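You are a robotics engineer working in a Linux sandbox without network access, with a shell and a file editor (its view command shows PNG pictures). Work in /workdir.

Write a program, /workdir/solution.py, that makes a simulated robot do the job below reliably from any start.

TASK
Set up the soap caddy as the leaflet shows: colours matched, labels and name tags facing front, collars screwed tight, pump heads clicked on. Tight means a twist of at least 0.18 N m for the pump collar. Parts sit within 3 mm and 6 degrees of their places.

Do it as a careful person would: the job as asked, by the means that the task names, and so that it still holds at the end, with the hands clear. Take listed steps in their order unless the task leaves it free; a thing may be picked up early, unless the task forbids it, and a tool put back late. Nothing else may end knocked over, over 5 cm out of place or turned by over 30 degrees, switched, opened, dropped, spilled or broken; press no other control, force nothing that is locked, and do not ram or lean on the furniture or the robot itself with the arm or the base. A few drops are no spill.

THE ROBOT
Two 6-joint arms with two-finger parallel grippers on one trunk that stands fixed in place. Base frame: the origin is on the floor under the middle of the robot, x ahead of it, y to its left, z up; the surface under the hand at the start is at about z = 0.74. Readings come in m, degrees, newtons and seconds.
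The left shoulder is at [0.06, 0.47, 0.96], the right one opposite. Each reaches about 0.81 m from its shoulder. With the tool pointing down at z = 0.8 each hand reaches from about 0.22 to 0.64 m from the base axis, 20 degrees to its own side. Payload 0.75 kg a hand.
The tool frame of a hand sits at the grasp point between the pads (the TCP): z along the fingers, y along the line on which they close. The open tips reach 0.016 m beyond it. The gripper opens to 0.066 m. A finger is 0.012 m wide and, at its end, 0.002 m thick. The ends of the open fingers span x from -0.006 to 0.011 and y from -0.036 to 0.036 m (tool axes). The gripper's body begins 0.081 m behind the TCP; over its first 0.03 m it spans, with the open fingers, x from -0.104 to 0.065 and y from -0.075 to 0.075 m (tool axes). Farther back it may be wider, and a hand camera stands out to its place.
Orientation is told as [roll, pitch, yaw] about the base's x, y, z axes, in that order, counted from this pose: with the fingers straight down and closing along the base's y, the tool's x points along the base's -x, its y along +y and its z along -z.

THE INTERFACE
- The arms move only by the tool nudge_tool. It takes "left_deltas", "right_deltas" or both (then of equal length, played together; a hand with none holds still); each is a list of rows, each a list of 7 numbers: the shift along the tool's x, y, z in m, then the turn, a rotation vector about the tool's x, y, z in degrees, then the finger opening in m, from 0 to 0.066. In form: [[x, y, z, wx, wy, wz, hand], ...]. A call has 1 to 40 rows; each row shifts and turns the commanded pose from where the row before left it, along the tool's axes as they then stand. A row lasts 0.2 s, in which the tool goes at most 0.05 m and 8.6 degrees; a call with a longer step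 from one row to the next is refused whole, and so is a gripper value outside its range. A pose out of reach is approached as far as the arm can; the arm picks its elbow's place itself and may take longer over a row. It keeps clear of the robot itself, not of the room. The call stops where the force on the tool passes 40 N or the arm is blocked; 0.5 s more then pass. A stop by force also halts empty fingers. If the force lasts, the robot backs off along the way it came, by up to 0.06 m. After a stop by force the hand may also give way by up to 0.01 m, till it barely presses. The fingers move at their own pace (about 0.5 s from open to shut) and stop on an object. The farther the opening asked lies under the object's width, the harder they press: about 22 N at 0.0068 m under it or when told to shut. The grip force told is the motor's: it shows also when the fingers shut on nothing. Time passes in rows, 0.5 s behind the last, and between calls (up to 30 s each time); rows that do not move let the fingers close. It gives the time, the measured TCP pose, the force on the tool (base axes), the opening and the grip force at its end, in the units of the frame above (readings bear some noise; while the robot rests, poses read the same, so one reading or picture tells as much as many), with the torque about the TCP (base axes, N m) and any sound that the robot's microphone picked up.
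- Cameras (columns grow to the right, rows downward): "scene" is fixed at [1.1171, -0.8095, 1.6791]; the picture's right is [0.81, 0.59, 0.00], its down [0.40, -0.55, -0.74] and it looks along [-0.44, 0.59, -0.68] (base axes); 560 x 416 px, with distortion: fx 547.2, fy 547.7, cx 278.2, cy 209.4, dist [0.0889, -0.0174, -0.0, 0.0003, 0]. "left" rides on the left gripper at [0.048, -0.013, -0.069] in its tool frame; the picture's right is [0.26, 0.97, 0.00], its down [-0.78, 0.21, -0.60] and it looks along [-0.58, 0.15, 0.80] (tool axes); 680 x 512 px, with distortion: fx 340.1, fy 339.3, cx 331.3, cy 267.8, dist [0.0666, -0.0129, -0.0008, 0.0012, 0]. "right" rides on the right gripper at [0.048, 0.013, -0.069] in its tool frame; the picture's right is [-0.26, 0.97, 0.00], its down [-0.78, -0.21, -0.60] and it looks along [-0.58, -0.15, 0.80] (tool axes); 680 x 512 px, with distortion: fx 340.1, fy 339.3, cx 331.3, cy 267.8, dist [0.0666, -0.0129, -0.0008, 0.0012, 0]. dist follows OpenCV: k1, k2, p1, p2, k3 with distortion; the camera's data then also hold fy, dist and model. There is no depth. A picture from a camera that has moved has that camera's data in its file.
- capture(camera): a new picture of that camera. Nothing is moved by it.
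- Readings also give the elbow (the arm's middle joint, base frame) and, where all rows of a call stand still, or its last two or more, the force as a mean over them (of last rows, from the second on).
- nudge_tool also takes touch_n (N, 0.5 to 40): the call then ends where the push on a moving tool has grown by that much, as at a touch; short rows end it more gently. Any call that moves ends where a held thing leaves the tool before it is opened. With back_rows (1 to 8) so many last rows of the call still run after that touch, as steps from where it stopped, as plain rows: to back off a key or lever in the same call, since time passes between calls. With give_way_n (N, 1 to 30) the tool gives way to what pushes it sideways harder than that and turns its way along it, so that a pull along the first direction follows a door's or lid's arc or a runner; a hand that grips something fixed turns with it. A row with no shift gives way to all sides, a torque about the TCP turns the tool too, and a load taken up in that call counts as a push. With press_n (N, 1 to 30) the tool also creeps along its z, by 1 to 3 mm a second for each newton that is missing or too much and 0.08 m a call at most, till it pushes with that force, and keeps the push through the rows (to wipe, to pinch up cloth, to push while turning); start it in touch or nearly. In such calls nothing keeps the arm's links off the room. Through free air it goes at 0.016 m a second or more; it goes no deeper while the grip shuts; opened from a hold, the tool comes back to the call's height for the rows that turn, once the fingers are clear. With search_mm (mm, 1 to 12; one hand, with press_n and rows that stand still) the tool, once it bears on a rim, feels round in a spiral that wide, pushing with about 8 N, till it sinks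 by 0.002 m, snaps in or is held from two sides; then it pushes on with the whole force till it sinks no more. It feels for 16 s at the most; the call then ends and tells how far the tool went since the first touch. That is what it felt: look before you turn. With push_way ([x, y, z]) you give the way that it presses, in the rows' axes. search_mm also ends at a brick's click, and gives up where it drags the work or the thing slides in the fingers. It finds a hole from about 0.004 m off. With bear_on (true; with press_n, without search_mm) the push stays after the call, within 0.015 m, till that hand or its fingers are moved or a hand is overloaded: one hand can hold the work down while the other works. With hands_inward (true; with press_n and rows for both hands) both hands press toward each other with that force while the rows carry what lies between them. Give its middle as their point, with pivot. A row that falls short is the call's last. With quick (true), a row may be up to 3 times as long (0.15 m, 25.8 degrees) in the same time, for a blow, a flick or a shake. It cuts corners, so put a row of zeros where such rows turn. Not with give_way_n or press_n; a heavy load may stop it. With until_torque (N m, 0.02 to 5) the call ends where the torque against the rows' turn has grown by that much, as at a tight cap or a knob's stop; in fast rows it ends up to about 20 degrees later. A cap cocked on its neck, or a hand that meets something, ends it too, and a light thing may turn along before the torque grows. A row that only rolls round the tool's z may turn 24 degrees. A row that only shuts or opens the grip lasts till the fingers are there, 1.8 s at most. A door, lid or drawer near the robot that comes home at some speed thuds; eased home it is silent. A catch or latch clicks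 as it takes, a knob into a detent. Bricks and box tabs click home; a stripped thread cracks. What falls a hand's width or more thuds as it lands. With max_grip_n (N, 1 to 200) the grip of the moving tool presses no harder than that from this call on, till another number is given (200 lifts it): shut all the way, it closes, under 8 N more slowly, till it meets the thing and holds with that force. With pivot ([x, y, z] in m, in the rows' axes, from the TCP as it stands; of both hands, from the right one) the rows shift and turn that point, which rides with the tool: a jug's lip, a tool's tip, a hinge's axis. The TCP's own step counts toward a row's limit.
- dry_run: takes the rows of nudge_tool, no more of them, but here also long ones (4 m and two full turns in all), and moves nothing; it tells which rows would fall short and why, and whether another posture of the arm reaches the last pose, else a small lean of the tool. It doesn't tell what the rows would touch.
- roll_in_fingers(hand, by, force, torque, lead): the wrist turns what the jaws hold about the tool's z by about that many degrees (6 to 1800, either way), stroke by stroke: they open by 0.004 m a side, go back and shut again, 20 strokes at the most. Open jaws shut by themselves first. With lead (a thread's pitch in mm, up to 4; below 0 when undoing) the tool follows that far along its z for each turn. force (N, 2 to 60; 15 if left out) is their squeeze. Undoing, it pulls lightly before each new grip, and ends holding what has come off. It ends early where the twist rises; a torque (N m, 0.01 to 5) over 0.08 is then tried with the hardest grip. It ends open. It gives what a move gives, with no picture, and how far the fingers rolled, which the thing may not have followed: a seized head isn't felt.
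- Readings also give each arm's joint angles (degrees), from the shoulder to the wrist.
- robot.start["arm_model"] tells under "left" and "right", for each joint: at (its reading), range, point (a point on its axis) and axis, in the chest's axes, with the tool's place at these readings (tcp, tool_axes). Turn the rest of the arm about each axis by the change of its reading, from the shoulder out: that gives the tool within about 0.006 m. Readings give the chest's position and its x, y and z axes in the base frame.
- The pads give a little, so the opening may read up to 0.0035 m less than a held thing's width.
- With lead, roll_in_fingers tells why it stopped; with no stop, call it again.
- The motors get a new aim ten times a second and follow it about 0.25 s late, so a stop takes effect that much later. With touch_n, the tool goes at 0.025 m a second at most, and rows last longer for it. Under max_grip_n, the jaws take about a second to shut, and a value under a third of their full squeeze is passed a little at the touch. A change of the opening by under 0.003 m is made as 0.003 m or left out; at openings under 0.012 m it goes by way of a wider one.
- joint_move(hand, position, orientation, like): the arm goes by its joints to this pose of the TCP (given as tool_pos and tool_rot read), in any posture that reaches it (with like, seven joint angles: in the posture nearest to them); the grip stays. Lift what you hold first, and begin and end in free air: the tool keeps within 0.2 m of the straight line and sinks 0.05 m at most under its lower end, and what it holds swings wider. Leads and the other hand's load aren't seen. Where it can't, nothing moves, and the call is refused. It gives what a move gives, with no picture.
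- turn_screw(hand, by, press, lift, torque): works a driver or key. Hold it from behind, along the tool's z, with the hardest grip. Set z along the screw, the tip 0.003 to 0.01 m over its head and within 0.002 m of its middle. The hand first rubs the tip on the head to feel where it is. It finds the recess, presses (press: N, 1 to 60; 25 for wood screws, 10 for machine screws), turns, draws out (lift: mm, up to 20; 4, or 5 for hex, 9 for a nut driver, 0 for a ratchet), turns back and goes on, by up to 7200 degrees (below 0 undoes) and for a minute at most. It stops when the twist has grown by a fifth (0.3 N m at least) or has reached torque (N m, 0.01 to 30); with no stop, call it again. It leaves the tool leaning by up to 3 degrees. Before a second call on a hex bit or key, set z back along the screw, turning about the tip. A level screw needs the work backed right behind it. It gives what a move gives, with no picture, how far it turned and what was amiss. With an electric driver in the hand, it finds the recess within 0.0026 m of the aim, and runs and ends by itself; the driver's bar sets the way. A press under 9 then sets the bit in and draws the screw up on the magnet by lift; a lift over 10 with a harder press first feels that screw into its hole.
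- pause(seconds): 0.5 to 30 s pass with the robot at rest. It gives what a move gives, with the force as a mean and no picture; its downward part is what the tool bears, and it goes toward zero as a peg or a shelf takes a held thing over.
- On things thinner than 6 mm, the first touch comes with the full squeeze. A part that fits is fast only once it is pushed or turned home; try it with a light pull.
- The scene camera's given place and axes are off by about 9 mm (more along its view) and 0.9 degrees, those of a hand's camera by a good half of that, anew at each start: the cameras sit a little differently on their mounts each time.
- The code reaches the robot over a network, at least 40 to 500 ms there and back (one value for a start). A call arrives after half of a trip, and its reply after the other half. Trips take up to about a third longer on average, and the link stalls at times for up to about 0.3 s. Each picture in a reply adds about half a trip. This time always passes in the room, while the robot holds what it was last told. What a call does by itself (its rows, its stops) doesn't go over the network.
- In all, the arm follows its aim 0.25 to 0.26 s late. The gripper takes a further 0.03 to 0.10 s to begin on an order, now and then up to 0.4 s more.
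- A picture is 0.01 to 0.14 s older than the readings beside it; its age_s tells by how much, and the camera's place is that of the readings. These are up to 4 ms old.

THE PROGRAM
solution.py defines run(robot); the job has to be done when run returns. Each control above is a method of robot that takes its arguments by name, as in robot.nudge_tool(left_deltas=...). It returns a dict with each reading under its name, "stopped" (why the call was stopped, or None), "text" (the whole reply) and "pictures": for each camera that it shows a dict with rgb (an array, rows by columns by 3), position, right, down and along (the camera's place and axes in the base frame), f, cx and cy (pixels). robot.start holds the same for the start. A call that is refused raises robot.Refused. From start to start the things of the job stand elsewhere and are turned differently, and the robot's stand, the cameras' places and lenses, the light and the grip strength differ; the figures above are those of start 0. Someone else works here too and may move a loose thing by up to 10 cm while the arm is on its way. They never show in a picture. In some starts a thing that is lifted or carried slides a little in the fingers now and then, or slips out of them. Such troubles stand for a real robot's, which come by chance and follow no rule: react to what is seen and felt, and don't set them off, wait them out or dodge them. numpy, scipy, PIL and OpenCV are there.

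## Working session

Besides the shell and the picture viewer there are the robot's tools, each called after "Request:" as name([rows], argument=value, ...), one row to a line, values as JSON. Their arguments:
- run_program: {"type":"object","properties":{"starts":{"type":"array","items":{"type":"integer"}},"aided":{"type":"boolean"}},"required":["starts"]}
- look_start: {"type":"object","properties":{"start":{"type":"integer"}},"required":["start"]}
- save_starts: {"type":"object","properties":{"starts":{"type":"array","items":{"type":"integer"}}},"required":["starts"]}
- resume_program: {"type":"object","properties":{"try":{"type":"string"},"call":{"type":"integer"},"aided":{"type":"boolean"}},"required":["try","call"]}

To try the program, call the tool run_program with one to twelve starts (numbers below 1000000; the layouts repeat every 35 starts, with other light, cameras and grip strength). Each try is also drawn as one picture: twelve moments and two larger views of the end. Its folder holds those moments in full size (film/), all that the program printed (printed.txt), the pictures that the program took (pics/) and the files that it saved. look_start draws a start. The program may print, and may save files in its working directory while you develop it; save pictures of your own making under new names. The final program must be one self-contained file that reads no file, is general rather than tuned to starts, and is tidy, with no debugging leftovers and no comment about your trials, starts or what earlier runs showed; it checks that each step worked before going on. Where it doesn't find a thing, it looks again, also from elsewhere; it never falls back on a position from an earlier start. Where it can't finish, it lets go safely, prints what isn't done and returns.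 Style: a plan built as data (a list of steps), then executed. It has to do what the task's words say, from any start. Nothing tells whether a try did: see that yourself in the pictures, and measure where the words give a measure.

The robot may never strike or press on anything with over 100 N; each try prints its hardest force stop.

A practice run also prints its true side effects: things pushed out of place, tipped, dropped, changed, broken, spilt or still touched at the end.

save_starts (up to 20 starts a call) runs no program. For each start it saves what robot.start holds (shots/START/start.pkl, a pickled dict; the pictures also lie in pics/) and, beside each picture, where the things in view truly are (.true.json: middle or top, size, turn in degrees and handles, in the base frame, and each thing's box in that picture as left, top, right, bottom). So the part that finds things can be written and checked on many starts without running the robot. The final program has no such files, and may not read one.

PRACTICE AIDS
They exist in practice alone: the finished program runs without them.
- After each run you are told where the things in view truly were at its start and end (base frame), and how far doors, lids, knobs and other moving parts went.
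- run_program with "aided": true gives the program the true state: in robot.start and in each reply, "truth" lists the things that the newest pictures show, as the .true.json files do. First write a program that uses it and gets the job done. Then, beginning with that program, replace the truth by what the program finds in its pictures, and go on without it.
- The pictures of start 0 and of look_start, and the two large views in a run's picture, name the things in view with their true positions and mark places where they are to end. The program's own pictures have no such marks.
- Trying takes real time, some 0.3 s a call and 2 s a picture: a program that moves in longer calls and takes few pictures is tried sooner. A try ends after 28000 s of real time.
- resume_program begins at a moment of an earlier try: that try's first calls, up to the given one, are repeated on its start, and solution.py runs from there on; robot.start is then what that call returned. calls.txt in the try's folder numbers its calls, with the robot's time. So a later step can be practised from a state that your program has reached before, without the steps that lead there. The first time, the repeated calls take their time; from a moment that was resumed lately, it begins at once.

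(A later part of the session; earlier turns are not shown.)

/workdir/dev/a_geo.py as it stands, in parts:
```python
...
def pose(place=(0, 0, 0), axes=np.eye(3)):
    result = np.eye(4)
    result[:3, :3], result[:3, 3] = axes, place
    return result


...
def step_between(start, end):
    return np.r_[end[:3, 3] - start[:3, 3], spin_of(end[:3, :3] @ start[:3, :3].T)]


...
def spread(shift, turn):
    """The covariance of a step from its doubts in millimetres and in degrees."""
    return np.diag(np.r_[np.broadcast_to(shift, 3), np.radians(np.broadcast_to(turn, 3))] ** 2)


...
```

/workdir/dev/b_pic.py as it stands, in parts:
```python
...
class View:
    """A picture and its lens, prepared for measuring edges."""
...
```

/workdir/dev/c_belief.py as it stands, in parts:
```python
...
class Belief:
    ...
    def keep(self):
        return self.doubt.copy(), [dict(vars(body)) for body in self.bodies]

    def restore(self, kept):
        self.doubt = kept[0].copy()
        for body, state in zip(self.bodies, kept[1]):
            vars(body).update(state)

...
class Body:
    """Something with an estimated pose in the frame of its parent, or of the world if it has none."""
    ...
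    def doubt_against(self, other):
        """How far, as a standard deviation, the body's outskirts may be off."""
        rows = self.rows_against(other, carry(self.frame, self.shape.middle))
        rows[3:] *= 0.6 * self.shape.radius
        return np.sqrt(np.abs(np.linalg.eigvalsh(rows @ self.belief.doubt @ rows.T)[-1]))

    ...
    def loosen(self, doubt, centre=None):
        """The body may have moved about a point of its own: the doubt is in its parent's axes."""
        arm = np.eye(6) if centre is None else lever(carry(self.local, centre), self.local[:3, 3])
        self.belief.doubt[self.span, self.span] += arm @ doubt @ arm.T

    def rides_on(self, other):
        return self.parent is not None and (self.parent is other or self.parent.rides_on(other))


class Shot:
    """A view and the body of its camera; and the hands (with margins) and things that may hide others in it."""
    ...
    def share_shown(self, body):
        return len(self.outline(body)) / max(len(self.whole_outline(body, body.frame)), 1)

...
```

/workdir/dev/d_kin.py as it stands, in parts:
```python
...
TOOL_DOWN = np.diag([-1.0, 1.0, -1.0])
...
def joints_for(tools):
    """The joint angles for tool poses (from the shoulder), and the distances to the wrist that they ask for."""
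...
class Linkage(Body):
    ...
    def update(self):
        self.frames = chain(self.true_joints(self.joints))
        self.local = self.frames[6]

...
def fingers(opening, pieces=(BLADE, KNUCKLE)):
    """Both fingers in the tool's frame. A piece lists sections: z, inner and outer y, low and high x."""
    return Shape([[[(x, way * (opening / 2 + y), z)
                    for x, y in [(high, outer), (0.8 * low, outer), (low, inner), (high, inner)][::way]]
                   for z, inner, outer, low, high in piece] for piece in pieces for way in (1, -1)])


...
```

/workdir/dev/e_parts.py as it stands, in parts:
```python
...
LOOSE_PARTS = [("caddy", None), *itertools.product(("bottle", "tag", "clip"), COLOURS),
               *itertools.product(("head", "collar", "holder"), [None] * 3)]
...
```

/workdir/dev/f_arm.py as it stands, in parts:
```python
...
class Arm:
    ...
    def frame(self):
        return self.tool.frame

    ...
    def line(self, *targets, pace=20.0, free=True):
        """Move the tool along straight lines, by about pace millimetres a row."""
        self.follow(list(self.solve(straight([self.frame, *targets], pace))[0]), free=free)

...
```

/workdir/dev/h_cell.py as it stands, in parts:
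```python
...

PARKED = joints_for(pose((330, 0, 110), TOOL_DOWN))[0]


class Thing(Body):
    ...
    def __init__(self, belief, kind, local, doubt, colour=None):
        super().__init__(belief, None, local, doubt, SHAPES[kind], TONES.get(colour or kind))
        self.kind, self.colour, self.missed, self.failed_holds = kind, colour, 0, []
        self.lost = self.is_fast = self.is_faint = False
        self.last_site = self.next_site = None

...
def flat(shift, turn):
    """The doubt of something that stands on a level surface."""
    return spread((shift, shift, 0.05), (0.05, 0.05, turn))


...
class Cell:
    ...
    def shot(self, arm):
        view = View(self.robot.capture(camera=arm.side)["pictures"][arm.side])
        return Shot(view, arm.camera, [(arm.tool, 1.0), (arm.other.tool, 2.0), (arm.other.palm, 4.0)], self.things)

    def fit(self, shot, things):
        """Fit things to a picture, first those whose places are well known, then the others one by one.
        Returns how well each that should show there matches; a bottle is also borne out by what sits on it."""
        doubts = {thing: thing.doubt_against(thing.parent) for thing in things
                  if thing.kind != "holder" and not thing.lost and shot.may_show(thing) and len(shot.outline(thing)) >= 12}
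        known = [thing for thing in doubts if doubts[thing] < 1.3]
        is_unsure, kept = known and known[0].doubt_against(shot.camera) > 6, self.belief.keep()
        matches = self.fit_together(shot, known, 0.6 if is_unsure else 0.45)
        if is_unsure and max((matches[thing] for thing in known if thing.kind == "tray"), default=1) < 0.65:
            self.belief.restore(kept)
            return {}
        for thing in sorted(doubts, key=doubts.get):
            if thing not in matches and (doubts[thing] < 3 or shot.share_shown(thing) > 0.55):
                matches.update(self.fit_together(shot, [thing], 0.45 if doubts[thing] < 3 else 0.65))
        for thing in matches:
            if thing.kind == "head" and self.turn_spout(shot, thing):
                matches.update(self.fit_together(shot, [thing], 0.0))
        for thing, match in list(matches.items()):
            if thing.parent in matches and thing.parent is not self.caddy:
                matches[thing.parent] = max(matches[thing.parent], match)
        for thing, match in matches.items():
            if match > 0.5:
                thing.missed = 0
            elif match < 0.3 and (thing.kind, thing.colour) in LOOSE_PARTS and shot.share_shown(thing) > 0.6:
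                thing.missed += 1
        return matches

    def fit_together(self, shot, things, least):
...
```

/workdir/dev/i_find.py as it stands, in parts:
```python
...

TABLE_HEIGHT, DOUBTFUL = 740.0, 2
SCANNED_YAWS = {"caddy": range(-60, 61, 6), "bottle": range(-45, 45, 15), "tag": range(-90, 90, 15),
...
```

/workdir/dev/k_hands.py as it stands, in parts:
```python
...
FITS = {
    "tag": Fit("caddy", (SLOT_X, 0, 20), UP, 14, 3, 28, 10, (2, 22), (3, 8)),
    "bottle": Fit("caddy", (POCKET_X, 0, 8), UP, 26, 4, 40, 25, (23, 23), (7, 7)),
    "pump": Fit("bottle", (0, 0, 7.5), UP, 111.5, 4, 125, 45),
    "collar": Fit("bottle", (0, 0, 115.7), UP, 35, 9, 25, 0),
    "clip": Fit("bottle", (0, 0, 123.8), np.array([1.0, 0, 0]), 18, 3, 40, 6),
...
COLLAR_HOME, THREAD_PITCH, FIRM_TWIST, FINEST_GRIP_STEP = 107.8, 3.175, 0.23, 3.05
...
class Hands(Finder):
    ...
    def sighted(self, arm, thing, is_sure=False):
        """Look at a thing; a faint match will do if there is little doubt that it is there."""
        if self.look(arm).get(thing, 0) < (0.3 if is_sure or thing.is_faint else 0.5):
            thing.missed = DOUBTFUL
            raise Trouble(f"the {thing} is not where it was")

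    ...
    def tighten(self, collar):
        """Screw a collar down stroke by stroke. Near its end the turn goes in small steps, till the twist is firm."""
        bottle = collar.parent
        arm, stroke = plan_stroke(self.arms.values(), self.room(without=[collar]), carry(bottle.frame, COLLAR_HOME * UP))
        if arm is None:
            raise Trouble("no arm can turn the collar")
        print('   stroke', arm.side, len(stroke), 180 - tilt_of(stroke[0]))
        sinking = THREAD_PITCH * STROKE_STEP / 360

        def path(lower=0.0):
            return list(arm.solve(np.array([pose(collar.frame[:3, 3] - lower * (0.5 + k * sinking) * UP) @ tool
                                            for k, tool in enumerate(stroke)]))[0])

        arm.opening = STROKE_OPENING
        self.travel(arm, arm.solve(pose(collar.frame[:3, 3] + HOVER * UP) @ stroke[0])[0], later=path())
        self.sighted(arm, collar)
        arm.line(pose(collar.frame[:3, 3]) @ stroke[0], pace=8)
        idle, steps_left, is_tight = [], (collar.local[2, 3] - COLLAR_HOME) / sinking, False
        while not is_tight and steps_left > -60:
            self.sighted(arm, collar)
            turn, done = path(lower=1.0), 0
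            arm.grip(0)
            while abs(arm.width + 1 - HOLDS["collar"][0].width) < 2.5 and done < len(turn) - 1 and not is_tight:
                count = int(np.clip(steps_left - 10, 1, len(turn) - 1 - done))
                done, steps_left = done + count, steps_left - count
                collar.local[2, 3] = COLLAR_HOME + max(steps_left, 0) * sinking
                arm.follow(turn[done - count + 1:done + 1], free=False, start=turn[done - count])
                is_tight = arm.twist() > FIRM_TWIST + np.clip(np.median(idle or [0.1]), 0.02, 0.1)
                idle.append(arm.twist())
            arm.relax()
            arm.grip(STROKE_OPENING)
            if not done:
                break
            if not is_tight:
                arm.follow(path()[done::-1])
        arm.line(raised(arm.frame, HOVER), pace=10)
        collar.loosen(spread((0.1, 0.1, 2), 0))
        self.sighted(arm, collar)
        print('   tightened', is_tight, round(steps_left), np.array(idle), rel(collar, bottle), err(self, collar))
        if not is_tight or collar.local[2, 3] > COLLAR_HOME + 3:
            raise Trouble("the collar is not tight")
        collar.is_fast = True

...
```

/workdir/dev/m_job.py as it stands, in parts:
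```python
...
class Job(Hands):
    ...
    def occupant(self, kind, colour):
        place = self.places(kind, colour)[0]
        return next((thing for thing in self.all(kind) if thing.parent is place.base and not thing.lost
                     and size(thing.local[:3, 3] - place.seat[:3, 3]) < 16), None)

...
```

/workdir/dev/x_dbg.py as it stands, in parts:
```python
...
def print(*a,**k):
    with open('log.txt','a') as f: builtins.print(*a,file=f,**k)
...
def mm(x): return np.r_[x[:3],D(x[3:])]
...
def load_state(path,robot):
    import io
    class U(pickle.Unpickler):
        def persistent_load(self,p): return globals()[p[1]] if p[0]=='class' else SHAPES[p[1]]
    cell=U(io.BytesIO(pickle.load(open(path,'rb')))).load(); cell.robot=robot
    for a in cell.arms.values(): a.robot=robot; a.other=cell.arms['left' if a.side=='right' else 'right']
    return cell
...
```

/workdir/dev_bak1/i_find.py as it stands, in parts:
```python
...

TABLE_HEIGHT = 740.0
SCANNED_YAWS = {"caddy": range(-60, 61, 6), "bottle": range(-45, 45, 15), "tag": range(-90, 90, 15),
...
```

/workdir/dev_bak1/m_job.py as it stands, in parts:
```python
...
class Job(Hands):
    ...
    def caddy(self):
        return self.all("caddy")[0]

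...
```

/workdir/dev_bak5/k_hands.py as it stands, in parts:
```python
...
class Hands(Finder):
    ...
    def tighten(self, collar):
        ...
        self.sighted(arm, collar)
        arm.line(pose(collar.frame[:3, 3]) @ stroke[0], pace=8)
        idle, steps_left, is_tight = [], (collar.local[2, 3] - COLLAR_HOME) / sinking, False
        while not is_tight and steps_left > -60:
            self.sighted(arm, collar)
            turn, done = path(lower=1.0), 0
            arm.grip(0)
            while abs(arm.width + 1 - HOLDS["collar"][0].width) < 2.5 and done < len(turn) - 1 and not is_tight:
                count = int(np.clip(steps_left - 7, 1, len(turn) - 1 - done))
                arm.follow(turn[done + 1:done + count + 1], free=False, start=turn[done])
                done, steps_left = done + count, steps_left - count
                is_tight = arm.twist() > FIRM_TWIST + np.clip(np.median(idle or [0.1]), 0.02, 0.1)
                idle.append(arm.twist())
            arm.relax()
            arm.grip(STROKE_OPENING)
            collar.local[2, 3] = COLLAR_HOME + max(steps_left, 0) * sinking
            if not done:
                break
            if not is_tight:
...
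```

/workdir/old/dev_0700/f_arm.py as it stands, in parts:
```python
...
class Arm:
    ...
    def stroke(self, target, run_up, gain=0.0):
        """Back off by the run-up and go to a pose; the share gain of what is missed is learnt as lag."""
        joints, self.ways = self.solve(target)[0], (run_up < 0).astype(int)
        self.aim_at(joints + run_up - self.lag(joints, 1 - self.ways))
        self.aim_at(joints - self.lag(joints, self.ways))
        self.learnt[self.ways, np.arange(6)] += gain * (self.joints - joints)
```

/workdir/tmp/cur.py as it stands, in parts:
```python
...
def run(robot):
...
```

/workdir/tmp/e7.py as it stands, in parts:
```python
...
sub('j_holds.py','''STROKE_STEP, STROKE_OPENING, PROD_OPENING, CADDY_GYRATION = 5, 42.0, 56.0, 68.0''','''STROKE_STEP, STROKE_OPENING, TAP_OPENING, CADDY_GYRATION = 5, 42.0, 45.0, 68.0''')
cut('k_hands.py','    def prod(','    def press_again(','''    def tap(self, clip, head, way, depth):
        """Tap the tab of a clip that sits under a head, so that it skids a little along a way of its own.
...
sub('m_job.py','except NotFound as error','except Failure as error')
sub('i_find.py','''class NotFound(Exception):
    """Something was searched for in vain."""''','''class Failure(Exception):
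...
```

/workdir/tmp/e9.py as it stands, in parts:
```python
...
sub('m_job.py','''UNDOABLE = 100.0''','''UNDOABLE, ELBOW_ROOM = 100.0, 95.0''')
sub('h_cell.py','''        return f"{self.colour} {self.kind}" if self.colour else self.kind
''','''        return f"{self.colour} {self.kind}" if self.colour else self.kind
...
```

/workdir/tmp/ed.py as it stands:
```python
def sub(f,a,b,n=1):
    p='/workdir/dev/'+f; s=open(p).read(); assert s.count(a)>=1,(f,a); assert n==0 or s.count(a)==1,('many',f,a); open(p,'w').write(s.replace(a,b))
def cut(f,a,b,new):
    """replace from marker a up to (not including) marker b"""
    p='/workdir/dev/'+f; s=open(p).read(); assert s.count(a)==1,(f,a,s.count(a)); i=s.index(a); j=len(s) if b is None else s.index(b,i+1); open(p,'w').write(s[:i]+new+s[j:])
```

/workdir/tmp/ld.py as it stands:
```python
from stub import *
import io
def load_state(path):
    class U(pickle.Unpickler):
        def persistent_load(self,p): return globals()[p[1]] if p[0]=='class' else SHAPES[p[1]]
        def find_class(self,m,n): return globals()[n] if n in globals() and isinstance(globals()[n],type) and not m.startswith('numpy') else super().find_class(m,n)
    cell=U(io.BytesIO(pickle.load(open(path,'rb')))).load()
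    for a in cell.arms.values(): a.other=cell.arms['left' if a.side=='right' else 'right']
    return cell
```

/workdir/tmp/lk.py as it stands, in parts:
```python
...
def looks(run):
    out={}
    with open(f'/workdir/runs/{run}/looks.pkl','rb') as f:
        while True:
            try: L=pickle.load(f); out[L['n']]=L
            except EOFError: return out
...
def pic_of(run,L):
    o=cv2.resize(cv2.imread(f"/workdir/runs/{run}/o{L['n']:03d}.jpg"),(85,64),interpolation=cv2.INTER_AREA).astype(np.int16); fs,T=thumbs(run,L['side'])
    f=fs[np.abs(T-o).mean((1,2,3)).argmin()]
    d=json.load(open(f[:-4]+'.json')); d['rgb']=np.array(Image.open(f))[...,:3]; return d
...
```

```bash
cd /workdir && for f in runs/069_start*/log.txt runs/074_start*/log.txt; do echo -n "${f:5:12} "; grep -a "look" $f | grep -ao "look [0-9]* [a-z_]*\|caddy:[0-9.]*" | awk '/^look/{l=$2 $3; next} {split($0,a,":"); if(a[2]<0.35) printf "%s:%s ", l, a[2]}' | cut -c1-200; echo; done | grep -v "^$"; for s in 308 310 304; do echo "== $s";  awk '/^STEP 3[0-2] /{p=1} /^STEP 33 /{p=0} p' runs/074_start$s/log.txt | grep -a "check\|regrip\|seated" | cut -c1-220; done
```

```text
069_start221 
069_start224 
069_start226 
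069_start228 
069_start229 232sighted:0.31 233sighted:0.28 238sighted:0.34 241sighted:0.34 327sighted:0.00 
069_start230 
069_start233 139sighted:0.29 140sighted:0.29 141grasp:0.28 168sighted:0.06 169grasp:0.28 
069_start235 
069_start236 
069_start237 182locate:0.31 197locate:0.00 
069_start239 
069_start242 119sighted:0.25 129sighted:0.20 183sighted:0.00 
074_start300 
074_start301 
074_start302 173grasp:0.25 203sighted:0.00 239sighted:0.08 240locate:0.15 241locate:0.21 242sighted:0.14 243locate:0.24 244locate:0.14 245locate:0.14 246locate:0.15 247locate:0.15 248sighted:0.17 249sighted:0.16 2
074_start303 128sighted:0.34 
074_start304 
074_start305 
074_start306 258sighted:0.32 259sighted:0.17 
074_start307 
074_start308 109grasp:0.31 137grasp:0.29 158sighted:0.17 159grasp:0.00 180locate:0.22 
074_start309 145sighted:0.32 204sighted:0.05 205locate:0.14 206locate:0.15 207sighted:0.10 208locate:0.15 209locate:0.15 210locate:0.12 211locate:0.16 212locate:0.17 213sighted:0.10 214sighted:0.13 215sighted:0.07
074_start310 238grasp:0.31 
074_start311 190grasp:0.34 257sighted:0.12 
== 308
   check head [ 0.31  0.14 -0.37 -0.17 -0.8   0.2 ] truth-belief [ 0.26 -0.8   0.44] TRUE c(1,-1,0d) c(1,0,0d) c(-1,-0,1d) h(1,-0,1d) h(1,-0,1d) h(-0,0,-3d)
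   check head [ 0.26  0.43 -0.23 -0.16 -0.61  1.96] truth-belief [ 0.65 -0.77  0.03] TRUE c(1,-1,0d) c(1,0,0d) c(-1,-0,1d) h(1,-0,1d) h(1,-0,1d) h(-0,0,-3d)
   check head [-0.12  0.24 -0.59  0.16 -0.51 -3.32] truth-belief [ 0.37 -0.04  0.34] TRUE c(1,-1,0d) c(1,0,0d) c(-1,-0,1d) h(1,-0,1d) h(1,-0,1d) h(-0,0,-3d)
== regrip head [-0.11  0.24 -0.59  0.14 -0.53 -3.32]
   seated [-0.18  0.17  0.67 -0.26 -0.23 -1.12] truth-belief [ 0.43 -0.61 -0.75] 1161 TRUE c(1,-1,0d) c(1,0,0d) c(-1,-1,1d) h(1,-0,1d) h(1,-0,1d) h(-0,-1,-2d)
   check head [-0.28  0.3  -0.12 -0.23 -0.07 -1.36] truth-belief [ 0.36 -0.62  0.05] TRUE c(1,-1,0d) c(1,0,0d) c(-1,-1,1d) h(1,-0,1d) h(1,-0,1d) h(-0,-1,-2d)
== 310
   check head [ 0.23  0.14  0.01  0.77 -0.59 -0.48] truth-belief [ 0.32 -0.53  0.66] TRUE c(0,0,-2d) c(0,0,1d) c(-1,-1,1d) h(-0,-1,-1d) h(-0,-1,-8d) h(-0,-1,0d)
   check head [-0.4  -0.09  0.13  1.07 -0.53 -8.43] truth-belief [ 0.68 -0.57  0.35] TRUE c(0,0,-2d) c(0,0,1d) c(-1,-1,1d) h(-0,-1,-1d) h(-0,-1,-8d) h(-0,-1,0d)
== regrip head [-0.39 -0.1   0.13  1.05 -0.53 -8.43]
   seated [-0.41 -0.3   0.7  -0.1  -0.32 -0.92] truth-belief [ 0.88 -0.36 -0.11] 1108 TRUE c(0,0,-2d) c(-1,-1,1d) c(-1,-1,1d) h(-0,-1,-1d) h(-0,-1,-1d) h(-0,-1,0d)
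   check head [-0.47 -0.26  0.31 -0.21 -0.28 -1.06] truth-belief [ 0.78 -0.27  0.29] TRUE c(0,0,-2d) c(-1,-1,1d) c(-1,-1,1d) h(-0,-1,-1d) h(-0,-1,-1d) h(-0,-1,0d)
   check head [-0.27 -0.28  0.24 -0.8   0.41 -0.53] truth-belief [ 0.2  -0.32  0.61] TRUE c(0,0,-2d) c(-1,-1,1d) c(-1,-1,1d) h(-0,-1,-1d) h(-0,-1,-1d) h(-0,-1,0d)
== 304
   check head [-0.27  0.61  0.53  0.32 -0.07 -0.3 ] truth-belief [ 0.41 -0.03 -0.36] TRUE c(-1,-0,11d) c(0,0,0d) c(-1,0,-1d) h(-0,0,0d) h(1,-1,0d)
   check head [ 0.34 -0.36 -0.32  0.4  -0.01  0.03] truth-belief [0.37 0.3  0.18] TRUE c(-1,-0,11d) c(0,0,0d) c(-1,0,-1d) h(-0,0,0d) h(1,-1,0d)
   check head [-0.22  0.15 -0.05  0.17  0.33  3.1 ] truth-belief [ -2.11 -72.57   0.18] TRUE c(-1,-0,11d) c(0,0,0d) c(-1,0,-1d) h(-0,0,0d) h(1,-1,0d)
== regrip head [-0.22  0.14 -0.05  0.17  0.35  3.1 ]
   seated [ 0.06 -0.1   0.63  0.   -0.15  0.2 ] truth-belief [ 0.63  0.02 -0.57] 947 TRUE c(-1,-0,11d) c(0,0,0d) c(0,0,0d) h(-0,0,0d) h(1,-1,0d) h(1,-0,0d)
   check head [-0.06 -0.01  0.27  0.07  0.    0.08] truth-belief [ 0.61 -0.02 -0.16] TRUE c(-1,-0,11d) c(0,0,0d) c(0,0,0d) h(-0,0,0d) h(1,-1,0d) h(1,-0,0d)
```

```bash
cd /workdir/tmp && cat > e12.py <<'EOF'
from ed import *
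sub('h_cell.py','''        for thing in sorted(doubts, key=doubts.get):
            if thing not in matches and (doubts[thing] < 3 or shot.share_shown(thing) > 0.55):
                matches.update(self.fit_together(shot, [thing], 0.45 if doubts[thing] < 3 else 0.65))
''','''        for thing in sorted(doubts, key=doubts.get):
            is_near = thing.doubt_against(thing.parent) < 3
            if thing not in matches and (is_near or shot.share_shown(thing) > 0.55):
                matches.update(self.fit_together(shot, [thing], 0.45 if is_near else 0.65))
''')
sub('h_cell.py','''        for thing, match in matches.items():
            if match > 0.5:
                thing.missed = 0
            elif match < 0.3 and (thing.kind, thing.colour) in LOOSE_PARTS and shot.share_shown(thing) > 0.6:
                thing.missed += 1
        return matches
''','''        self.count_misses(shot, matches)
        return matches

    def count_misses(self, shot, matches):
        """Note the things that are not where a picture should show them; the caddy may go with all that is on it."""
        for thing, match in matches.items():
            if match > 0.5:
                thing.missed = 0
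            elif match < 0.3 and (thing.kind, thing.colour) in LOOSE_PARTS and shot.share_shown(thing) > 0.6:
                thing.missed += 1
        riders = [match for thing, match in matches.items() if thing.rides_on(self.caddy)]
        if matches.get(self.caddy, 1) < 0.3 and len(riders) > 2 and np.median(riders) < 0.5:
            self.caddy.missed = DOUBTFUL
''')
sub('h_cell.py','''self.kind, self.colour, self.missed, self.failed_holds = kind, colour, 0, []''','''self.kind, self.colour, self.missed, self.steps_turned, self.failed_holds = kind, colour, 0, 0, []''')
sub('h_cell.py','''PARKED = joints_for(pose((330, 0, 110), TOOL_DOWN))[0]
''','''PARKED, DOUBTFUL = joints_for(pose((330, 0, 110), TOOL_DOWN))[0], 2
''')
sub('i_find.py','''TABLE_HEIGHT, DOUBTFUL = 740.0, 2''','''TABLE_HEIGHT = 740.0''')
sub('k_hands.py','''        """Screw a collar down stroke by stroke. Near its end the turn goes in small steps, till the twist is firm."""''','''        """Screw a collar down stroke by stroke. Near the thread's end the turn goes in small steps, till the twist
        is firm. The steps are counted: that tells the height better than a picture from above."""''')
sub('k_hands.py','''        idle, steps_left, is_tight = [], (collar.local[2, 3] - COLLAR_HOME) / sinking, False
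        while not is_tight and steps_left > -60:''','''        top = FITS["collar"].seat[2]
        height = max(top - collar.steps_turned * sinking, min(collar.local[2, 3], top) - 2.5, COLLAR_HOME)
        idle, steps_left, is_tight = [], (height - COLLAR_HOME) / sinking, False
        while not is_tight and steps_left > -60:''')
sub('k_hands.py','''                count = int(np.clip(steps_left - 10, 1, len(turn) - 1 - done))
                done, steps_left = done + count, steps_left - count
''','''                count = int(np.clip(steps_left - 7, 1, len(turn) - 1 - done))
                done, steps_left, collar.steps_turned = done + count, steps_left - count, collar.steps_turned + count
''')
sub('k_hands.py','''        collar.loosen(spread((0.1, 0.1, 2), 0))
''','''        collar.loosen(spread((0.1, 0.1, 2), 0))
        self.caddy.loosen(flat(0.3, 0.3))
''')
EOF
python3 e12.py; echo "Thing.steps_turned=0" >> ../dev/x_dbg.py; cat lib.py lk.py | head -60; ls ../runs/074_start302/pics | tail -3; sed -n 1,60p ../dev/b_pic.py
```

```text
import sys,pickle,json,time,glob
sys.path.insert(0,'/workdir/tmp')
from mont import mont,load
for f in sorted(glob.glob('/workdir/dev/[a-w]_*.py')): exec(compile(open(f).read(),f,'exec'))
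np.set_printoptions(precision=3,suppress=True,linewidth=200)
D=np.degrees
def draw(view,outs,k=1,col=(255,0,0),im=None):
    if im is None: im=cv2.resize(view.rgb,None,fx=k,fy=k,interpolation=cv2.INTER_CUBIC)
    for o in outs:
        for p in o.pixels: cv2.circle(im,tuple(((p+.5)*k*8-4).astype(int)),7,col,-1,cv2.LINE_AA,3)
    return im
def mm(x): return np.r_[x[:3],D(x[3:])]
from ld import *
import glob,os,json
from PIL import Image
def looks(run):
    out={}
    with open(f'/workdir/runs/{run}/looks.pkl','rb') as f:
        while True:
            try: L=pickle.load(f); out[L['n']]=L
            except EOFError: return out
@functools.cache
def thumbs(run,side):
    fs=glob.glob(f"/workdir/runs/{run}/pics/*_{side}.png"); return fs,np.array([cv2.resize(cv2.imread(f),(85,64),interpolation=cv2.INTER_AREA) for f in fs]).astype(np.int16)
def pic_of(run,L):
    o=cv2.resize(cv2.imread(f"/workdir/runs/{run}/o{L['n']:03d}.jpg"),(85,64),interpolation=cv2.INTER_AREA).astype(np.int16); fs,T=thumbs(run,L['side'])
    f=fs[np.abs(T-o).mean((1,2,3)).argmin()]
    d=json.load(open(f[:-4]+'.json')); d['rgb']=np.array(Image.open(f))[...,:3]; return d
def scene(run,L):
    B=Belief(); cam=Body(B,None,np.eye(4),spread(0,0)); T=[]
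    for k,c,F,m,h in L['things']:
        t=Thing(B,k,F,spread(0,0),c); T.append(t)
    tool=Body(B,None,L['tool'],spread(0,0),fingers(L['width']))
    return B,Shot(View(pic_of(run,L)),cam,[(tool,1.0)],T),T
if __name__=='__main__':
    run='051_start54'; LK=looks(run)
    for n in (292,297,298,301):
        B,sh,T=scene(run,LK[n]); g=lambda k:[t for t in T if t.kind==k and t.colour=='teal'][0]
        c,b=g('clip'),g('bottle'); seat=upright(0,0,123.8); k0=B.keep(); res=[]; rng=np.random.default_rng(0)
        for i in range(60):
            B.restore(k0); c.put(b,shifted(seat,np.r_[rng.normal(size=3)*[2,1,2],np.radians(rng.normal(size=3)*[5,10,10])]),spread(1,3))
            adjust(B,sh,[c],(4,3,2,1.4,1)); res.append((sh.outline(c).match(),mm(step_between(seat,c.local)).round(1)))
        for r in sorted(res,key=lambda r:-r[0])[:3]: print(n,round(r[0],2),r[1])
898_right.png
900_right.json
900_right.png


# ---------------------------------------------------------------------- pictures

BRIGHT = np.array([1.0, 0.0, 0.0])


class View:
    """A picture and its lens, prepared for measuring edges."""

    def __init__(self, picture):
        self.rgb = np.ascontiguousarray(picture["rgb"])
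        self.size = np.array(self.rgb.shape[1::-1])
        self.focal = np.array([picture["f"], picture.get("fy", picture["f"])])
        self.centre = np.array([picture["cx"], picture["cy"]])
        self.dist = np.array(picture.get("dist", np.zeros(5)), float)
        u, _, v = np.linalg.svd(np.array([picture["right"], picture["down"], picture["along"]]).T)
        self.stated = pose(1000 * np.array(picture["position"]), u @ v)
        log = np.log(cv2.GaussianBlur(self.rgb.astype(np.float32), (0, 0), 0.7) + 30)
        red, green, blue = log.transpose(2, 0, 1)
        self.tones = np.dstack([(red + green + blue) / 3, red - green, blue - green])
        self.slopes = {}

    def project(self, points):
        """Pixels of points given in the camera's frame."""
        flat = np.clip(points[..., :2] / np.maximum(points[..., 2:], 0.1), -1.4, 1.4)
        x, y = flat[..., 0], flat[..., 1]
        k1, k2, p1, p2, k3 = self.dist
        r2 = x * x + y * y
        gain = 1 + r2 * (k1 + r2 * (k2 + r2 * k3))
        return self.centre + self.focal * np.stack([x * gain + 2 * p1 * x * y + p2 * (r2 + 2 * x * x),
                                                    y * gain + p1 * (r2 + 2 * y * y) + 2 * p2 * x * y], -1)

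    def rays(self, pixels):
        """Directions of pixels in the camera's frame."""
        matrix = np.array([[self.focal[0], 0, self.centre[0]], [0, self.focal[1], self.centre[1]], [0, 0, 1]])
        flat = cv2.undistortPoints(np.array(pixels, float).reshape(-1, 1, 2), matrix, self.dist).reshape(-1, 2)
        return np.c_[flat, np.ones(len(flat))]

    def shows(self, pixels, border=3):
        return ((pixels > border) & (pixels < self.size - 1 - border)).all(-1)

    def slope(self, blur):
        """Gradients of the three tones along columns and rows, at a scale."""
        if blur not in self.slopes:
            soft = cv2.GaussianBlur(self.tones, (0, 0), blur)
            self.slopes[blur] = [cv2.Sobel(soft, cv2.CV_32F, *order) * blur / 8 for order in ((1, 0), (0, 1))]
        return self.slopes[blur]


def sample(image, pixels):
    flat = pixels.reshape(-1, pixels.shape[-2], 2).astype(np.float32)
    return cv2.remap(image, flat[..., 0], flat[..., 1], cv2.INTER_LINEAR,
                     borderMode=cv2.BORDER_REPLICATE).reshape(pixels.shape[:-1] + (3,))


def unscreened(points, screens):
    """Which points, in the camera's frame, lie behind none of the screens: shapes with frames and margins."""
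    clear = np.ones(len(points), bool)
    if len(points) and screens:
```

```bash
cd /workdir/tmp && cat > t7.py <<'EOF'
from lk import *
for run,ns in(('074_start302',(239,240,241,243,244,245,246,247,251,267,268,269)),('074_start309',(204,205,206,208,209,210,211,212))):
    LK=looks(run)
    for n in ns:
        cell=load_state(f'/workdir/runs/{run}/s18.pkl'); L=LK[n]; B=cell.belief
        cell.occupant('collar','orange').local[2,3]=107.8
        cam=Body(B,None,L['cam'],spread(2,.4)); tool=Body(B,cam,L['tool'],np.zeros((0,0)),fingers(L['width']))
        sh=Shot(View(pic_of(run,L)),cam,[(tool,1.)],cell.things); k=B.keep(); c0=cell.caddy.frame
        m=cell.fit(sh,cell.things); out=[f"{n} missed {cell.caddy.missed} {m.get(cell.caddy,-1):.2f}"]
        for a in(1,2):
            B.restore(k); cell.caddy.loosen(flat(3*a,4*a)); t0=time.time(); m=cell.fit(sh,cell.things)
            out.append(f"{m.get(cell.caddy,-1):.2f} {mm(step_between(c0,cell.caddy.frame))[[0,1,5]].round(1)} share {sh.share_shown(cell.caddy):.2f} {time.time()-t0:.0f}s")
        print(run[-3:],' | '.join(out),flush=True)
EOF
python3 t7.py
```

```text
302 239 missed 2 0.18 | 0.19 [ 3.9  4.7 -3.7] share 0.21 4s | 0.82 [ 8.6  1.9 -7.6] share 0.22 5s
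302 240 missed 2 0.14 | 0.77 [ 8.3  2.5 -7.4] share 0.20 2s | 0.77 [ 8.3  2.5 -7.4] share 0.20 3s
302 241 missed 2 0.20 | 0.81 [ 8.4  2.6 -7.5] share 0.37 1s | 0.81 [ 8.5  2.7 -7.5] share 0.37 2s
302 243 missed 2 0.23 | 0.82 [ 4.9  2.4 -7.5] share 0.47 1s | 0.82 [ 5.   2.4 -7.5] share 0.47 3s
302 244 missed 2 0.14 | 0.83 [ 8.3  2.5 -7.5] share 0.55 1s | 0.83 [ 8.4  2.5 -7.5] share 0.55 2s
302 245 missed 2 0.15 | 0.78 [ 8.4  2.4 -7.4] share 0.37 1s | 0.78 [ 8.5  2.3 -7.4] share 0.37 1s
302 246 missed 2 0.17 | 0.89 [ 8.6  2.9 -7.5] share 0.27 1s | 0.89 [ 8.7  3.  -7.5] share 0.27 2s
302 247 missed 2 0.14 | 0.60 [ 8.   2.2 -7.6] share 0.40 2s | 0.60 [ 8.1  2.2 -7.6] share 0.40 3s
302 251 missed 2 0.21 | 0.79 [ 8.2  1.3 -7.5] share 0.39 1s | 0.79 [ 8.3  1.3 -7.5] share 0.39 2s
302 267 missed 2 0.28 | 0.77 [ 8.8  2.  -7.6] share 0.33 1s | 0.77 [ 8.9  2.  -7.6] share 0.33 2s
302 268 missed 2 0.19 | 0.83 [ 8.   2.9 -7.5] share 0.32 1s | 0.83 [ 8.   2.9 -7.4] share 0.32 3s
302 269 missed 2 0.18 | 0.90 [ 8.5  3.2 -7.4] share 0.40 1s | 0.90 [ 8.5  3.2 -7.4] share 0.40 2s
309 204 missed 2 0.12 | 0.87 [ 4.8  2.7 -5. ] share 0.19 1s | 0.87 [ 6.6  2.3 -4.6] share 0.19 1s
309 205 missed 2 0.17 | 0.79 [ 6.5  2.9 -4.7] share 0.22 2s | 0.79 [ 6.5  3.  -4.7] share 0.22 3s
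309 206 missed 2 0.18 | 0.88 [ 6.6  3.  -4.8] share 0.30 1s | 0.88 [ 6.6  3.  -4.8] share 0.30 3s
309 208 missed 0 0.65 | 0.68 [ 3.9  0.9 -4.3] share 0.44 1s | 0.68 [ 6.4  1.4 -4.4] share 0.44 2s
309 209 missed 2 0.14 | 0.78 [ 6.4  2.6 -4.7] share 0.59 1s | 0.78 [ 6.4  2.6 -4.7] share 0.59 2s
309 210 missed 2 0.14 | 0.70 [-0.5  4.1 -5.5] share 0.30 1s | 0.70 [ 4.7  4.  -4.7] share 0.30 1s
309 211 missed 2 0.14 | 0.80 [ 6.1  4.  -5. ] share 0.34 1s | 0.80 [ 6.1  4.1 -5. ] share 0.34 1s
309 212 missed 2 0.13 | 0.74 [ 6.   3.  -4.9] share 0.37 1s | 0.74 [ 6.1  3.  -4.9] share 0.37 2s
```

```bash
cd /workdir/tmp && cat > e13.py <<'EOF'
from ed import *
sub('k_hands.py','''        self.sighted(arm, collar)
        arm.line(pose(collar.frame[:3, 3]) @ stroke[0], pace=8)''','''        self.sighted(arm, collar, is_sure=True)
        arm.line(pose(collar.frame[:3, 3]) @ stroke[0], pace=8)''')
sub('k_hands.py','''            self.sighted(arm, collar)
            turn, done''','''            self.sighted(arm, bottle)
            turn, done''')
sub('k_hands.py','''        self.caddy.loosen(flat(0.3, 0.3))
        self.sighted(arm, collar)''','''        self.caddy.loosen(flat(0.3, 0.3))
        self.sighted(arm, collar, is_sure=True)''')
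EOF
python3 e13.py; cd ..; for f in runs/0[4-7][0-9]_start*/log.txt; do if grep -aq "^STEP 0 " $f; then echo "$f"; fi; done | wc -l; for f in runs/0[4-7][0-9]_start*/log.txt; do grep -aq "^STEP 0 " $f && grep -a "slipped\|left the tool" $f | grep -a TROUBLE | while read l; do echo "${f:5:12} ${l:8:110} :: $(grep -a FAILED $f | head -1 | cut -c1-90)"; done; done
```

```text
92
050_start66/ clear the way to the purple tag : the teal bottle slipped out of the fingers 49 :: 
050_start66/ put a pump into the teal bottle : the pump slipped out of the fingers 460 :: 
054_start127 stand the purple bottle in its pocket : the purple bottle slipped out of the fingers 294 :: FAILED Could not stand the purple bottle in its pocket: not found: purple bottle.
057_start149 screw the purple bottle's collar tight : the left arm was held up: stopped in row 34 (left hand): the held thi :: FAILED Could not screw the purple bottle's collar tight: the left arm was held up: stopped
057_start149 screw the purple bottle's collar tight : the left arm was held up: stopped in row 17 (left hand): the held thi :: FAILED Could not screw the purple bottle's collar tight: the left arm was held up: stopped
057_start149 screw the purple bottle's collar tight : the left arm was held up: stopped in row 20 (left hand): the held thi :: FAILED Could not screw the purple bottle's collar tight: the left arm was held up: stopped
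057_start149 screw the purple bottle's collar tight : the left arm was held up: stopped in row 17 (left hand): the held thi :: FAILED Could not screw the purple bottle's collar tight: the left arm was held up: stopped
057_start149 screw the purple bottle's collar tight : the left arm was held up: stopped in row 20 (left hand): the held thi :: FAILED Could not screw the purple bottle's collar tight: the left arm was held up: stopped
057_start159 put the purple name tag into its slot : the purple tag slipped out of the fingers 134 :: 
062_start197 screw the orange bottle's collar tight : the left arm was held up: stopped in row 25 (left hand): the held thi :: 
069_start235 put the teal name tag into its slot : the teal tag slipped out of the fingers 185 :: 
069_start239 put a collar on the orange bottle : the collar slipped out of the fingers 537 :: 
069_start239 screw the orange bottle's collar tight : the left arm was held up: stopped in row 24 (left hand): the held thi :: 
069_start242 screw the purple bottle's collar tight : the left arm was held up: stopped in row 20 (left hand): the held thi :: 
074_start309 screw the orange bottle's collar tight : the left arm was held up: stopped in row 27 (left hand): the held thi :: FAILED Could not screw the purple bottle's collar tight: the collar is not tight.
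```

```bash
cd /workdir && cat dev/a_geo.py; sed -n 60,144p dev/b_pic.py; grep -n "print(\|dbg_\|say(" dev/[a-w]*.py | cut -c1-170
```

```text
"""Sets up the soap caddy with two arms.

Lengths are in millimetres. The world's frame lies on the table between the two trays, with x toward
the caddy's front. Every picture is matched against models of the parts and of the fingers, and one
Kalman filter keeps the poses of the parts and the calibration of the arms.
"""
import functools
import itertools
from collections import Counter, namedtuple

import cv2
import numpy as np
from scipy.linalg import block_diag
from scipy.spatial.distance import cdist
from scipy.spatial.transform import Rotation

# ---------------------------------------------------------------------- poses

UP = np.array([0.0, 0.0, 1.0])


def spin(vector):
    return cv2.Rodrigues(np.asarray(vector, float))[0]


def spin_of(matrix):
    return Rotation.from_matrix(matrix).as_rotvec()


def about(axis, degrees):
    return spin(np.eye(3)["xyz".index(axis)] * np.radians(degrees))


def pose(place=(0, 0, 0), axes=np.eye(3)):
    result = np.eye(4)
    result[:3, :3], result[:3, 3] = axes, place
    return result


def upright(x, y, z, yaw=0.0):
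    return pose((x, y, z), about("z", yaw))


def inverse(frame):
    return pose(-frame[:3, :3].T @ frame[:3, 3], frame[:3, :3].T)


def carry(frame, points):
    return np.asarray(points) @ frame[:3, :3].T + frame[:3, 3]


def raised(frame, height):
    return pose(height * UP) @ frame


def yaw_of(frame):
    return np.degrees(np.arctan2(frame[1, 0], frame[0, 0]))


def tilt_of(frame):
    return np.degrees(np.arccos(np.clip(frame[2, 2], -1, 1)))


def size(vector):
    return float(np.linalg.norm(vector))


def unit(vectors):
    vectors = np.asarray(vectors, float)
    return vectors / np.maximum(np.linalg.norm(vectors, axis=-1, keepdims=True), 1e-12)


def shifted(frame, step):
    """The frame after a step: a shift, and a turn about its own origin."""
    return pose(frame[:3, 3] + step[:3], spin(step[3:]) @ frame[:3, :3])


def step_between(start, end):
    return np.r_[end[:3, 3] - start[:3, 3], spin_of(end[:3, :3] @ start[:3, :3].T)]


def lever(origin, point):
    """Turns a step about an origin into the same step about another point."""
    matrix = np.eye(6)
    matrix[:3, 3:] = np.cross(np.eye(3), point - origin).T
    return matrix


def spread(shift, turn):
    """The covariance of a step from its doubts in millimetres and in degrees."""
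    return np.diag(np.r_[np.broadcast_to(shift, 3), np.radians(np.broadcast_to(turn, 3))] ** 2)


# ---------------------------------------------------------------------- shapes

def rounded(half_x, half_y, radius, z, x=0.0, y=0.0):
    """A rounded rectangle of 32 points, anticlockwise; a circle if all three sizes agree."""
    quarter = np.repeat(np.arange(4), 8)
    is_circle = radius >= max(half_x, half_y)
    angle = np.pi / 2 * (quarter + np.tile((np.arange(8) + 0.5) / 8 if is_circle else np.arange(8) / 7, 4))
    return np.c_[x + np.array([1, -1, -1, 1])[quarter] * (half_x - radius) + radius * np.cos(angle),
                 y + np.array([1, 1, -1, -1])[quarter] * (half_y - radius) + radius * np.sin(angle),
                 np.full(32, z)]


def circle(radius, z):
    return rounded(radius, radius, radius, z)


def turned(*profile):
    return [circle(radius, z) for radius, z in profile]


def prism(corners, low, high):
    return [np.c_[corners, np.full(len(corners), z)] for z in (low, high)]


def box(x0, x1, y0, y1, z0, z1):
    return prism([(x1, y1), (x0, y1), (x0, y0), (x1, y0)], z0, z1)


def facing(ring):
    return unit(np.cross(ring - ring.mean(0), np.roll(ring, -1, axis=0) - ring.mean(0)).sum(0))


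class Shape:
    """Convex solids, each a stack of rings, and flat marks such as the rims of holes.

    A mark is a ring and a sign: 1 if its inside is the brighter side, -1 if it is the darker, else 0.
    """

    def __init__(self, solids, marks=(), creases=False):
        edges, planes, self.first_plane = [], [], []
        self.solids = [np.array(rings, float) for rings in solids]
        for rings in self.solids:
            after = np.roll(rings, -1, axis=1)
            sides = unit(np.cross(after[:-1] - rings[1:], after[1:] - rings[:-1]))
            low, high = facing(rings[0]), facing(rings[-1])
            faces = np.concatenate([np.broadcast_to(-low, (1,) + rings[0].shape), sides,
                                    np.broadcast_to(high, (1,) + rings[0].shape)])
            edges.append(np.stack([rings, after, faces[:-1], faces[1:]], -2).reshape(-1, 4, 3))
            edges.append(np.stack([rings[:-1], rings[1:], sides, np.roll(sides, 1, 1)], -2).reshape(-1, 4, 3))
            normals = np.unique(np.vstack([-low, sides.reshape(-1, 3), high]).round(6), axis=0)
            self.first_plane.append(sum(map(len, planes)))
            planes.append(np.c_[normals, (normals @ rings.reshape(-1, 3).T).max(1)])
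        signs = [np.zeros(sum(map(len, edges)))]
        for ring, sign in marks:
            face = np.broadcast_to(facing(ring), ring.shape)
            edges.append(np.stack([ring, np.roll(ring, -1, axis=0), face, face], -2))
            signs.append(np.full(len(ring), sign))
        self.start, self.end, self.face_a, self.face_b = np.concatenate(edges).transpose(1, 0, 2)
        self.sign = np.concatenate(signs)
        self.is_mark = np.arange(len(self.sign)) >= len(signs[0])
        self.is_line = self.is_mark | (creases & ((self.face_a * self.face_b).sum(1) < 0.5))
        self.is_round = np.concatenate([
            np.full(len(part), len(part) >= 32 and np.ptp(np.hypot(*part[:32, 0, :2].T)) < 1e-6) for part in edges])
        self.planes = np.vstack(planes)
        self.middle = (self.start.min(0) + self.start.max(0)) / 2
        self.radius = np.linalg.norm(self.start - self.middle, axis=1).max()

    def hides(self, points, eye, grow):
        """Which points lie in or behind the grown shape, seen from the eye (all in its own frame)."""
        way = points - eye
        nearest = np.clip(way @ (self.middle - eye) / (way * way).sum(1), 0, 1)
        close = np.linalg.norm(eye + nearest[:, None] * way - self.middle, axis=1) < self.radius + 3
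        hidden = np.zeros(len(points), bool)
        if close.any():
            gap = self.planes[:, 3] + grow - self.planes[:, :3] @ eye
            rate = way[close] @ self.planes[:, :3].T
            rate[np.abs(rate) < 1e-9] = 1e-9
            when = gap / rate
            enter = np.maximum.reduceat(np.where(rate < 0, when, 0), self.first_plane, axis=1)
            leave = np.minimum.reduceat(np.where(rate > 0, when, 1), self.first_plane, axis=1)
            hidden[close] = (enter < leave).any(1)
        return hidden

    def distance(self, points):
        """About how far points lie outside the shape; negative inside."""
        beyond = points @ self.planes[:, :3].T - self.planes[:, 3]
        return np.maximum.reduceat(beyond, self.first_plane, axis=1).min(1)
    if len(points) and screens:
        rays, middles = unit(points), np.array([carry(frame, shape.middle) for shape, frame, _ in screens])
        aside = np.sqrt(np.maximum((middles ** 2).sum(1) - np.maximum((rays @ middles.T).max(0), 0) ** 2, 0))
        for (shape, frame, margin), distance in zip(screens, aside):
            if distance < shape.radius + 3 and clear.any():
                back = inverse(frame)
                clear[clear] = ~shape.hides(carry(back, points[clear]), back[:3, 3], margin)
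    return clear


class Outline:
    """Points on the edges of a shape that a view shows, with each edge's normal in the picture."""

    def __init__(self, view, shape, tone, frame, screens=(), spacing=4.0, border=3):
        """tone: in what the shape stands out, or None; frame: the shape in the camera's frame;
        screens: what may hide it."""
        eye = inverse(frame)[:3, 3]
        sight = eye - shape.start
        front_a, front_b = (shape.face_a * sight).sum(1) > 0, (shape.face_b * sight).sum(1) > 0
        edge = np.flatnonzero((front_a != front_b) | (front_a & shape.is_line))
        ends = [view.project(carry(frame, corners[edge])) for corners in (shape.start, shape.end)]
        marks = np.floor(np.cumsum(np.r_[0.5, np.linalg.norm(ends[1] - ends[0], axis=1) / spacing])).astype(int)
        count = np.diff(marks)
        pick = np.repeat(np.arange(len(edge)), count)
        along = (np.arange(len(pick)) - marks[pick] + 0.5) / np.maximum(count[pick], 1)
        edge = edge[pick]
        run = (shape.end - shape.start)[edge]
        points = shape.start[edge] + along[:, None] * run
        seen = carry(frame, points)
        keep = (seen[:, 2] > 15) & view.shows(view.project(seen), border)
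        keep[keep] = ~shape.hides(points[keep], eye, -0.2)
        is_rim = (front_a != front_b)[edge]
        outward = unit(np.cross(run, points - eye))
        bulge = np.where(shape.is_mark[edge, None], np.cross(run, shape.face_a[edge]),
                         (shape.face_a + shape.face_b)[edge])
        outward *= np.where((outward * bulge).sum(1) < 0, -1, 1)[:, None]
        rim = keep & is_rim
        keep[rim] = ~shape.hides(eye + 3 * (points + 0.5 * outward - eye)[rim], eye, 0.0)
        keep[keep] = unscreened(seen[keep], screens)
        self.view, self.seen, self.origin = view, seen[keep], frame[:3, 3]
        self.pixels = view.project(self.seen)
        flow = np.stack([view.project(self.seen + 0.01 * axis) - self.pixels for axis in np.eye(3)], -1) / 0.01
        normals = unit(np.einsum("nij,nj->ni", flow, run[keep] @ frame[:3, :3].T))[:, ::-1] * [1, -1]
        gain = np.einsum("ni,nij,nj->n", normals, flow, outward[keep] @ frame[:3, :3].T)
        self.normals = normals * np.where(gain < 0, -1, 1)[:, None]
        turning = np.cross((self.seen - self.origin)[:, None], flow)
        turning -= shape.is_round[edge[keep], None, None] * (turning @ np.outer(frame[:3, 2], frame[:3, 2]))
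        self.flow = np.concatenate([flow, turning], -1)
        self.pull = np.einsum("ni,nij->nj", self.normals, self.flow)
        self.tone = shape.sign[edge[keep], None] * BRIGHT
        if tone is not None:
            self.tone[is_rim[keep]] = tone

    def __len__(self):
        return len(self.seen)

    def strength(self, slope):
        """How well slopes of the tones (..., point, tone), taken outward, suit each edge."""
        signed = np.maximum(-(slope * self.tone).sum(-1), 0)
        return np.where(self.tone.any(1), signed, np.sqrt((slope * slope).sum(-1)))

    def peaks(self, reach):
        """The edges found across each point: their offsets in pixels and their weights (else zero)."""
        lines = self.pixels + np.arange(-reach - 1, reach + 2)[:, None, None] * self.normals
        tangent = self.normals[:, ::-1] * [1, -1]
        tones = np.mean([sample(self.view.tones, lines + k * tangent) for k in (-2, -1, 0, 1, 2)], axis=0)
        strength = self.strength((tones[2:] - tones[:-2]) / 2).T
        left, mid, right = strength[:, :-2], strength[:, 1:-1], strength[:, 2:]
        found = (mid > left) & (mid >= right) & (mid > 0.012)
        shift = 0.5 * (left - right) / np.where(found, left - 2 * mid + right, -1)
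        return (np.arange(1 - reach, reach) + np.where(found, shift, 0),
                np.where(found, mid * mid / (mid * mid + 0.04 ** 2), 0))

    def match(self, tolerance=1.5):
        """The share of the outline that the picture bears out."""
        if not len(self):
            return 0.0
        offsets, weights = self.peaks(4)
        return float((np.minimum(2 * weights, 1) * (np.abs(offsets) < tolerance)).max(1).mean())

    def scores(self, pixels, blur):
        """How many of the outline's points lie on edges, for each of several sets of pixels."""
        across, down = (sample(image, pixels) for image in self.view.slope(blur))
        strength = self.strength(across * self.normals[:, :1] + down * self.normals[:, 1:])
        return (strength / (strength + 0.06) * self.view.shows(pixels)).sum(-1)
dev/h_cell.py:123:            print('      spout', turn, np.array(list(scores.values())).round())
dev/i_find.py:91:                print('   review', thing)
dev/i_find.py:121:            dbg_survey(self, shots)
dev/i_find.py:140:                    print('      hit', thing, round(score, 2), round(match, 2), thing.frame[:3, 3], round(yaw_of(thing.frame)))
dev/i_find.py:169:        print('      print', thing, np.array(contrasts))
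dev/k_hands.py:46:            print('      width', state(arm), rel(arm.tool, thing, hold.tool)); self.look(arm)
dev/k_hands.py:74:        print('      passed', state(giver), state(giver.other))
dev/k_hands.py:111:        dbg_held(self, arm, shots, [round(f[0], 2) for f in fits], inhand(arm))
dev/k_hands.py:130:                print('      ease', -seat[2, 3] * base.frame[:2, 2], rel(thing, base, seat), shift, fine(self, base))
dev/k_hands.py:140:        if arm.held.kind in ('clip', 'head'): print('      relaxed', state(arm), fine(self, arm.held))
dev/k_hands.py:182:        print('      own', rel(arm.held, base, seat), inhand(arm), err(self, arm.held))
dev/k_hands.py:186:            print('      obs', rel(arm.held, base, seat), inhand(arm), err(self, arm.held))
dev/k_hands.py:211:        print('      lean', rel(thing, base, seat))
dev/k_hands.py:221:        print('      jiggled', mm(arm.miss(tool, arm.held.local[:3, 3])))
dev/k_hands.py:239:        print('      mouth', rel(arm.held, base, seat))
dev/k_hands.py:241:        print('      midway', rel(arm.held, base, seat))
dev/k_hands.py:244:        print('      slid', rel(arm.held, base, seat), state(arm))
dev/k_hands.py:251:        print('      reach', rel(head, base, seat))
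dev/k_hands.py:253:        print('      down', rel(head, base, seat))
dev/k_hands.py:265:            print('      press', force, rel(head, base, seat), state(arm), fine(self, base) if force > 3 else '')
dev/k_hands.py:286:                print('      home', rel(thing, base, seat), state(arm), err(self, thing))
dev/k_hands.py:299:        print('   seated', rel(thing, base, seat), err(self, thing), self.robot.calls, yaws(self, arm))
dev/k_hands.py:306:        print('== regrip', thing, rel(thing, site.base, site.seat))
dev/k_hands.py:325:        print('== tap', clip, way, depth, desc(Leg(arm, hold, site, _[1]), clip))
dev/k_hands.py:334:            arm.grip(opening); print('      tapped', opening, arm.width, fine(self, site.base))
dev/k_hands.py:367:        print('   stroke', arm.side, len(stroke), 180 - tilt_of(stroke[0]))
dev/k_hands.py:402:        print('   tightened', is_tight, round(steps_left), np.array(idle), rel(collar, bottle), err(self, collar))
dev/k_hands.py:423:        print('   drag', desc(leg, caddy), leg.hold.point, slack, pull, 'predicted', mm(step_between(target, caddy.frame)))
dev/m_job.py:86:            print('==', thing, desc(leg, thing), leg.site.frame[:3, 3], 'passes', len(leg.passes))
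dev/m_job.py:131:        print('   spots', np.array(costs))
dev/m_job.py:134:            print('   caddy miss', mm(miss), round(cost, 1))
dev/m_job.py:187:        print('   check', thing, mm(miss), err(self, thing), yaws(self, None))
dev/m_job.py:204:            print('   confirm', clip, mm(step_between(place.frame, clip.frame)), err(self, clip), fine(self, place.base), yaws(self, None))
dev/m_job.py:250:                print('TROUBLE', step.text, ':', trouble, self.robot.calls)
dev/m_job.py:255:                print('TROUBLE CRASH', step.text, traceback.format_exc())
dev/m_job.py:272:                say(f"Could not {step.text}: {trouble}.")
dev/m_job.py:274:                    say("Not done:", "; ".join(later.text for later in plan[number:]))
dev/w_run.py:9:        say("Nothing is done: the trays with the parts were not found.")
```

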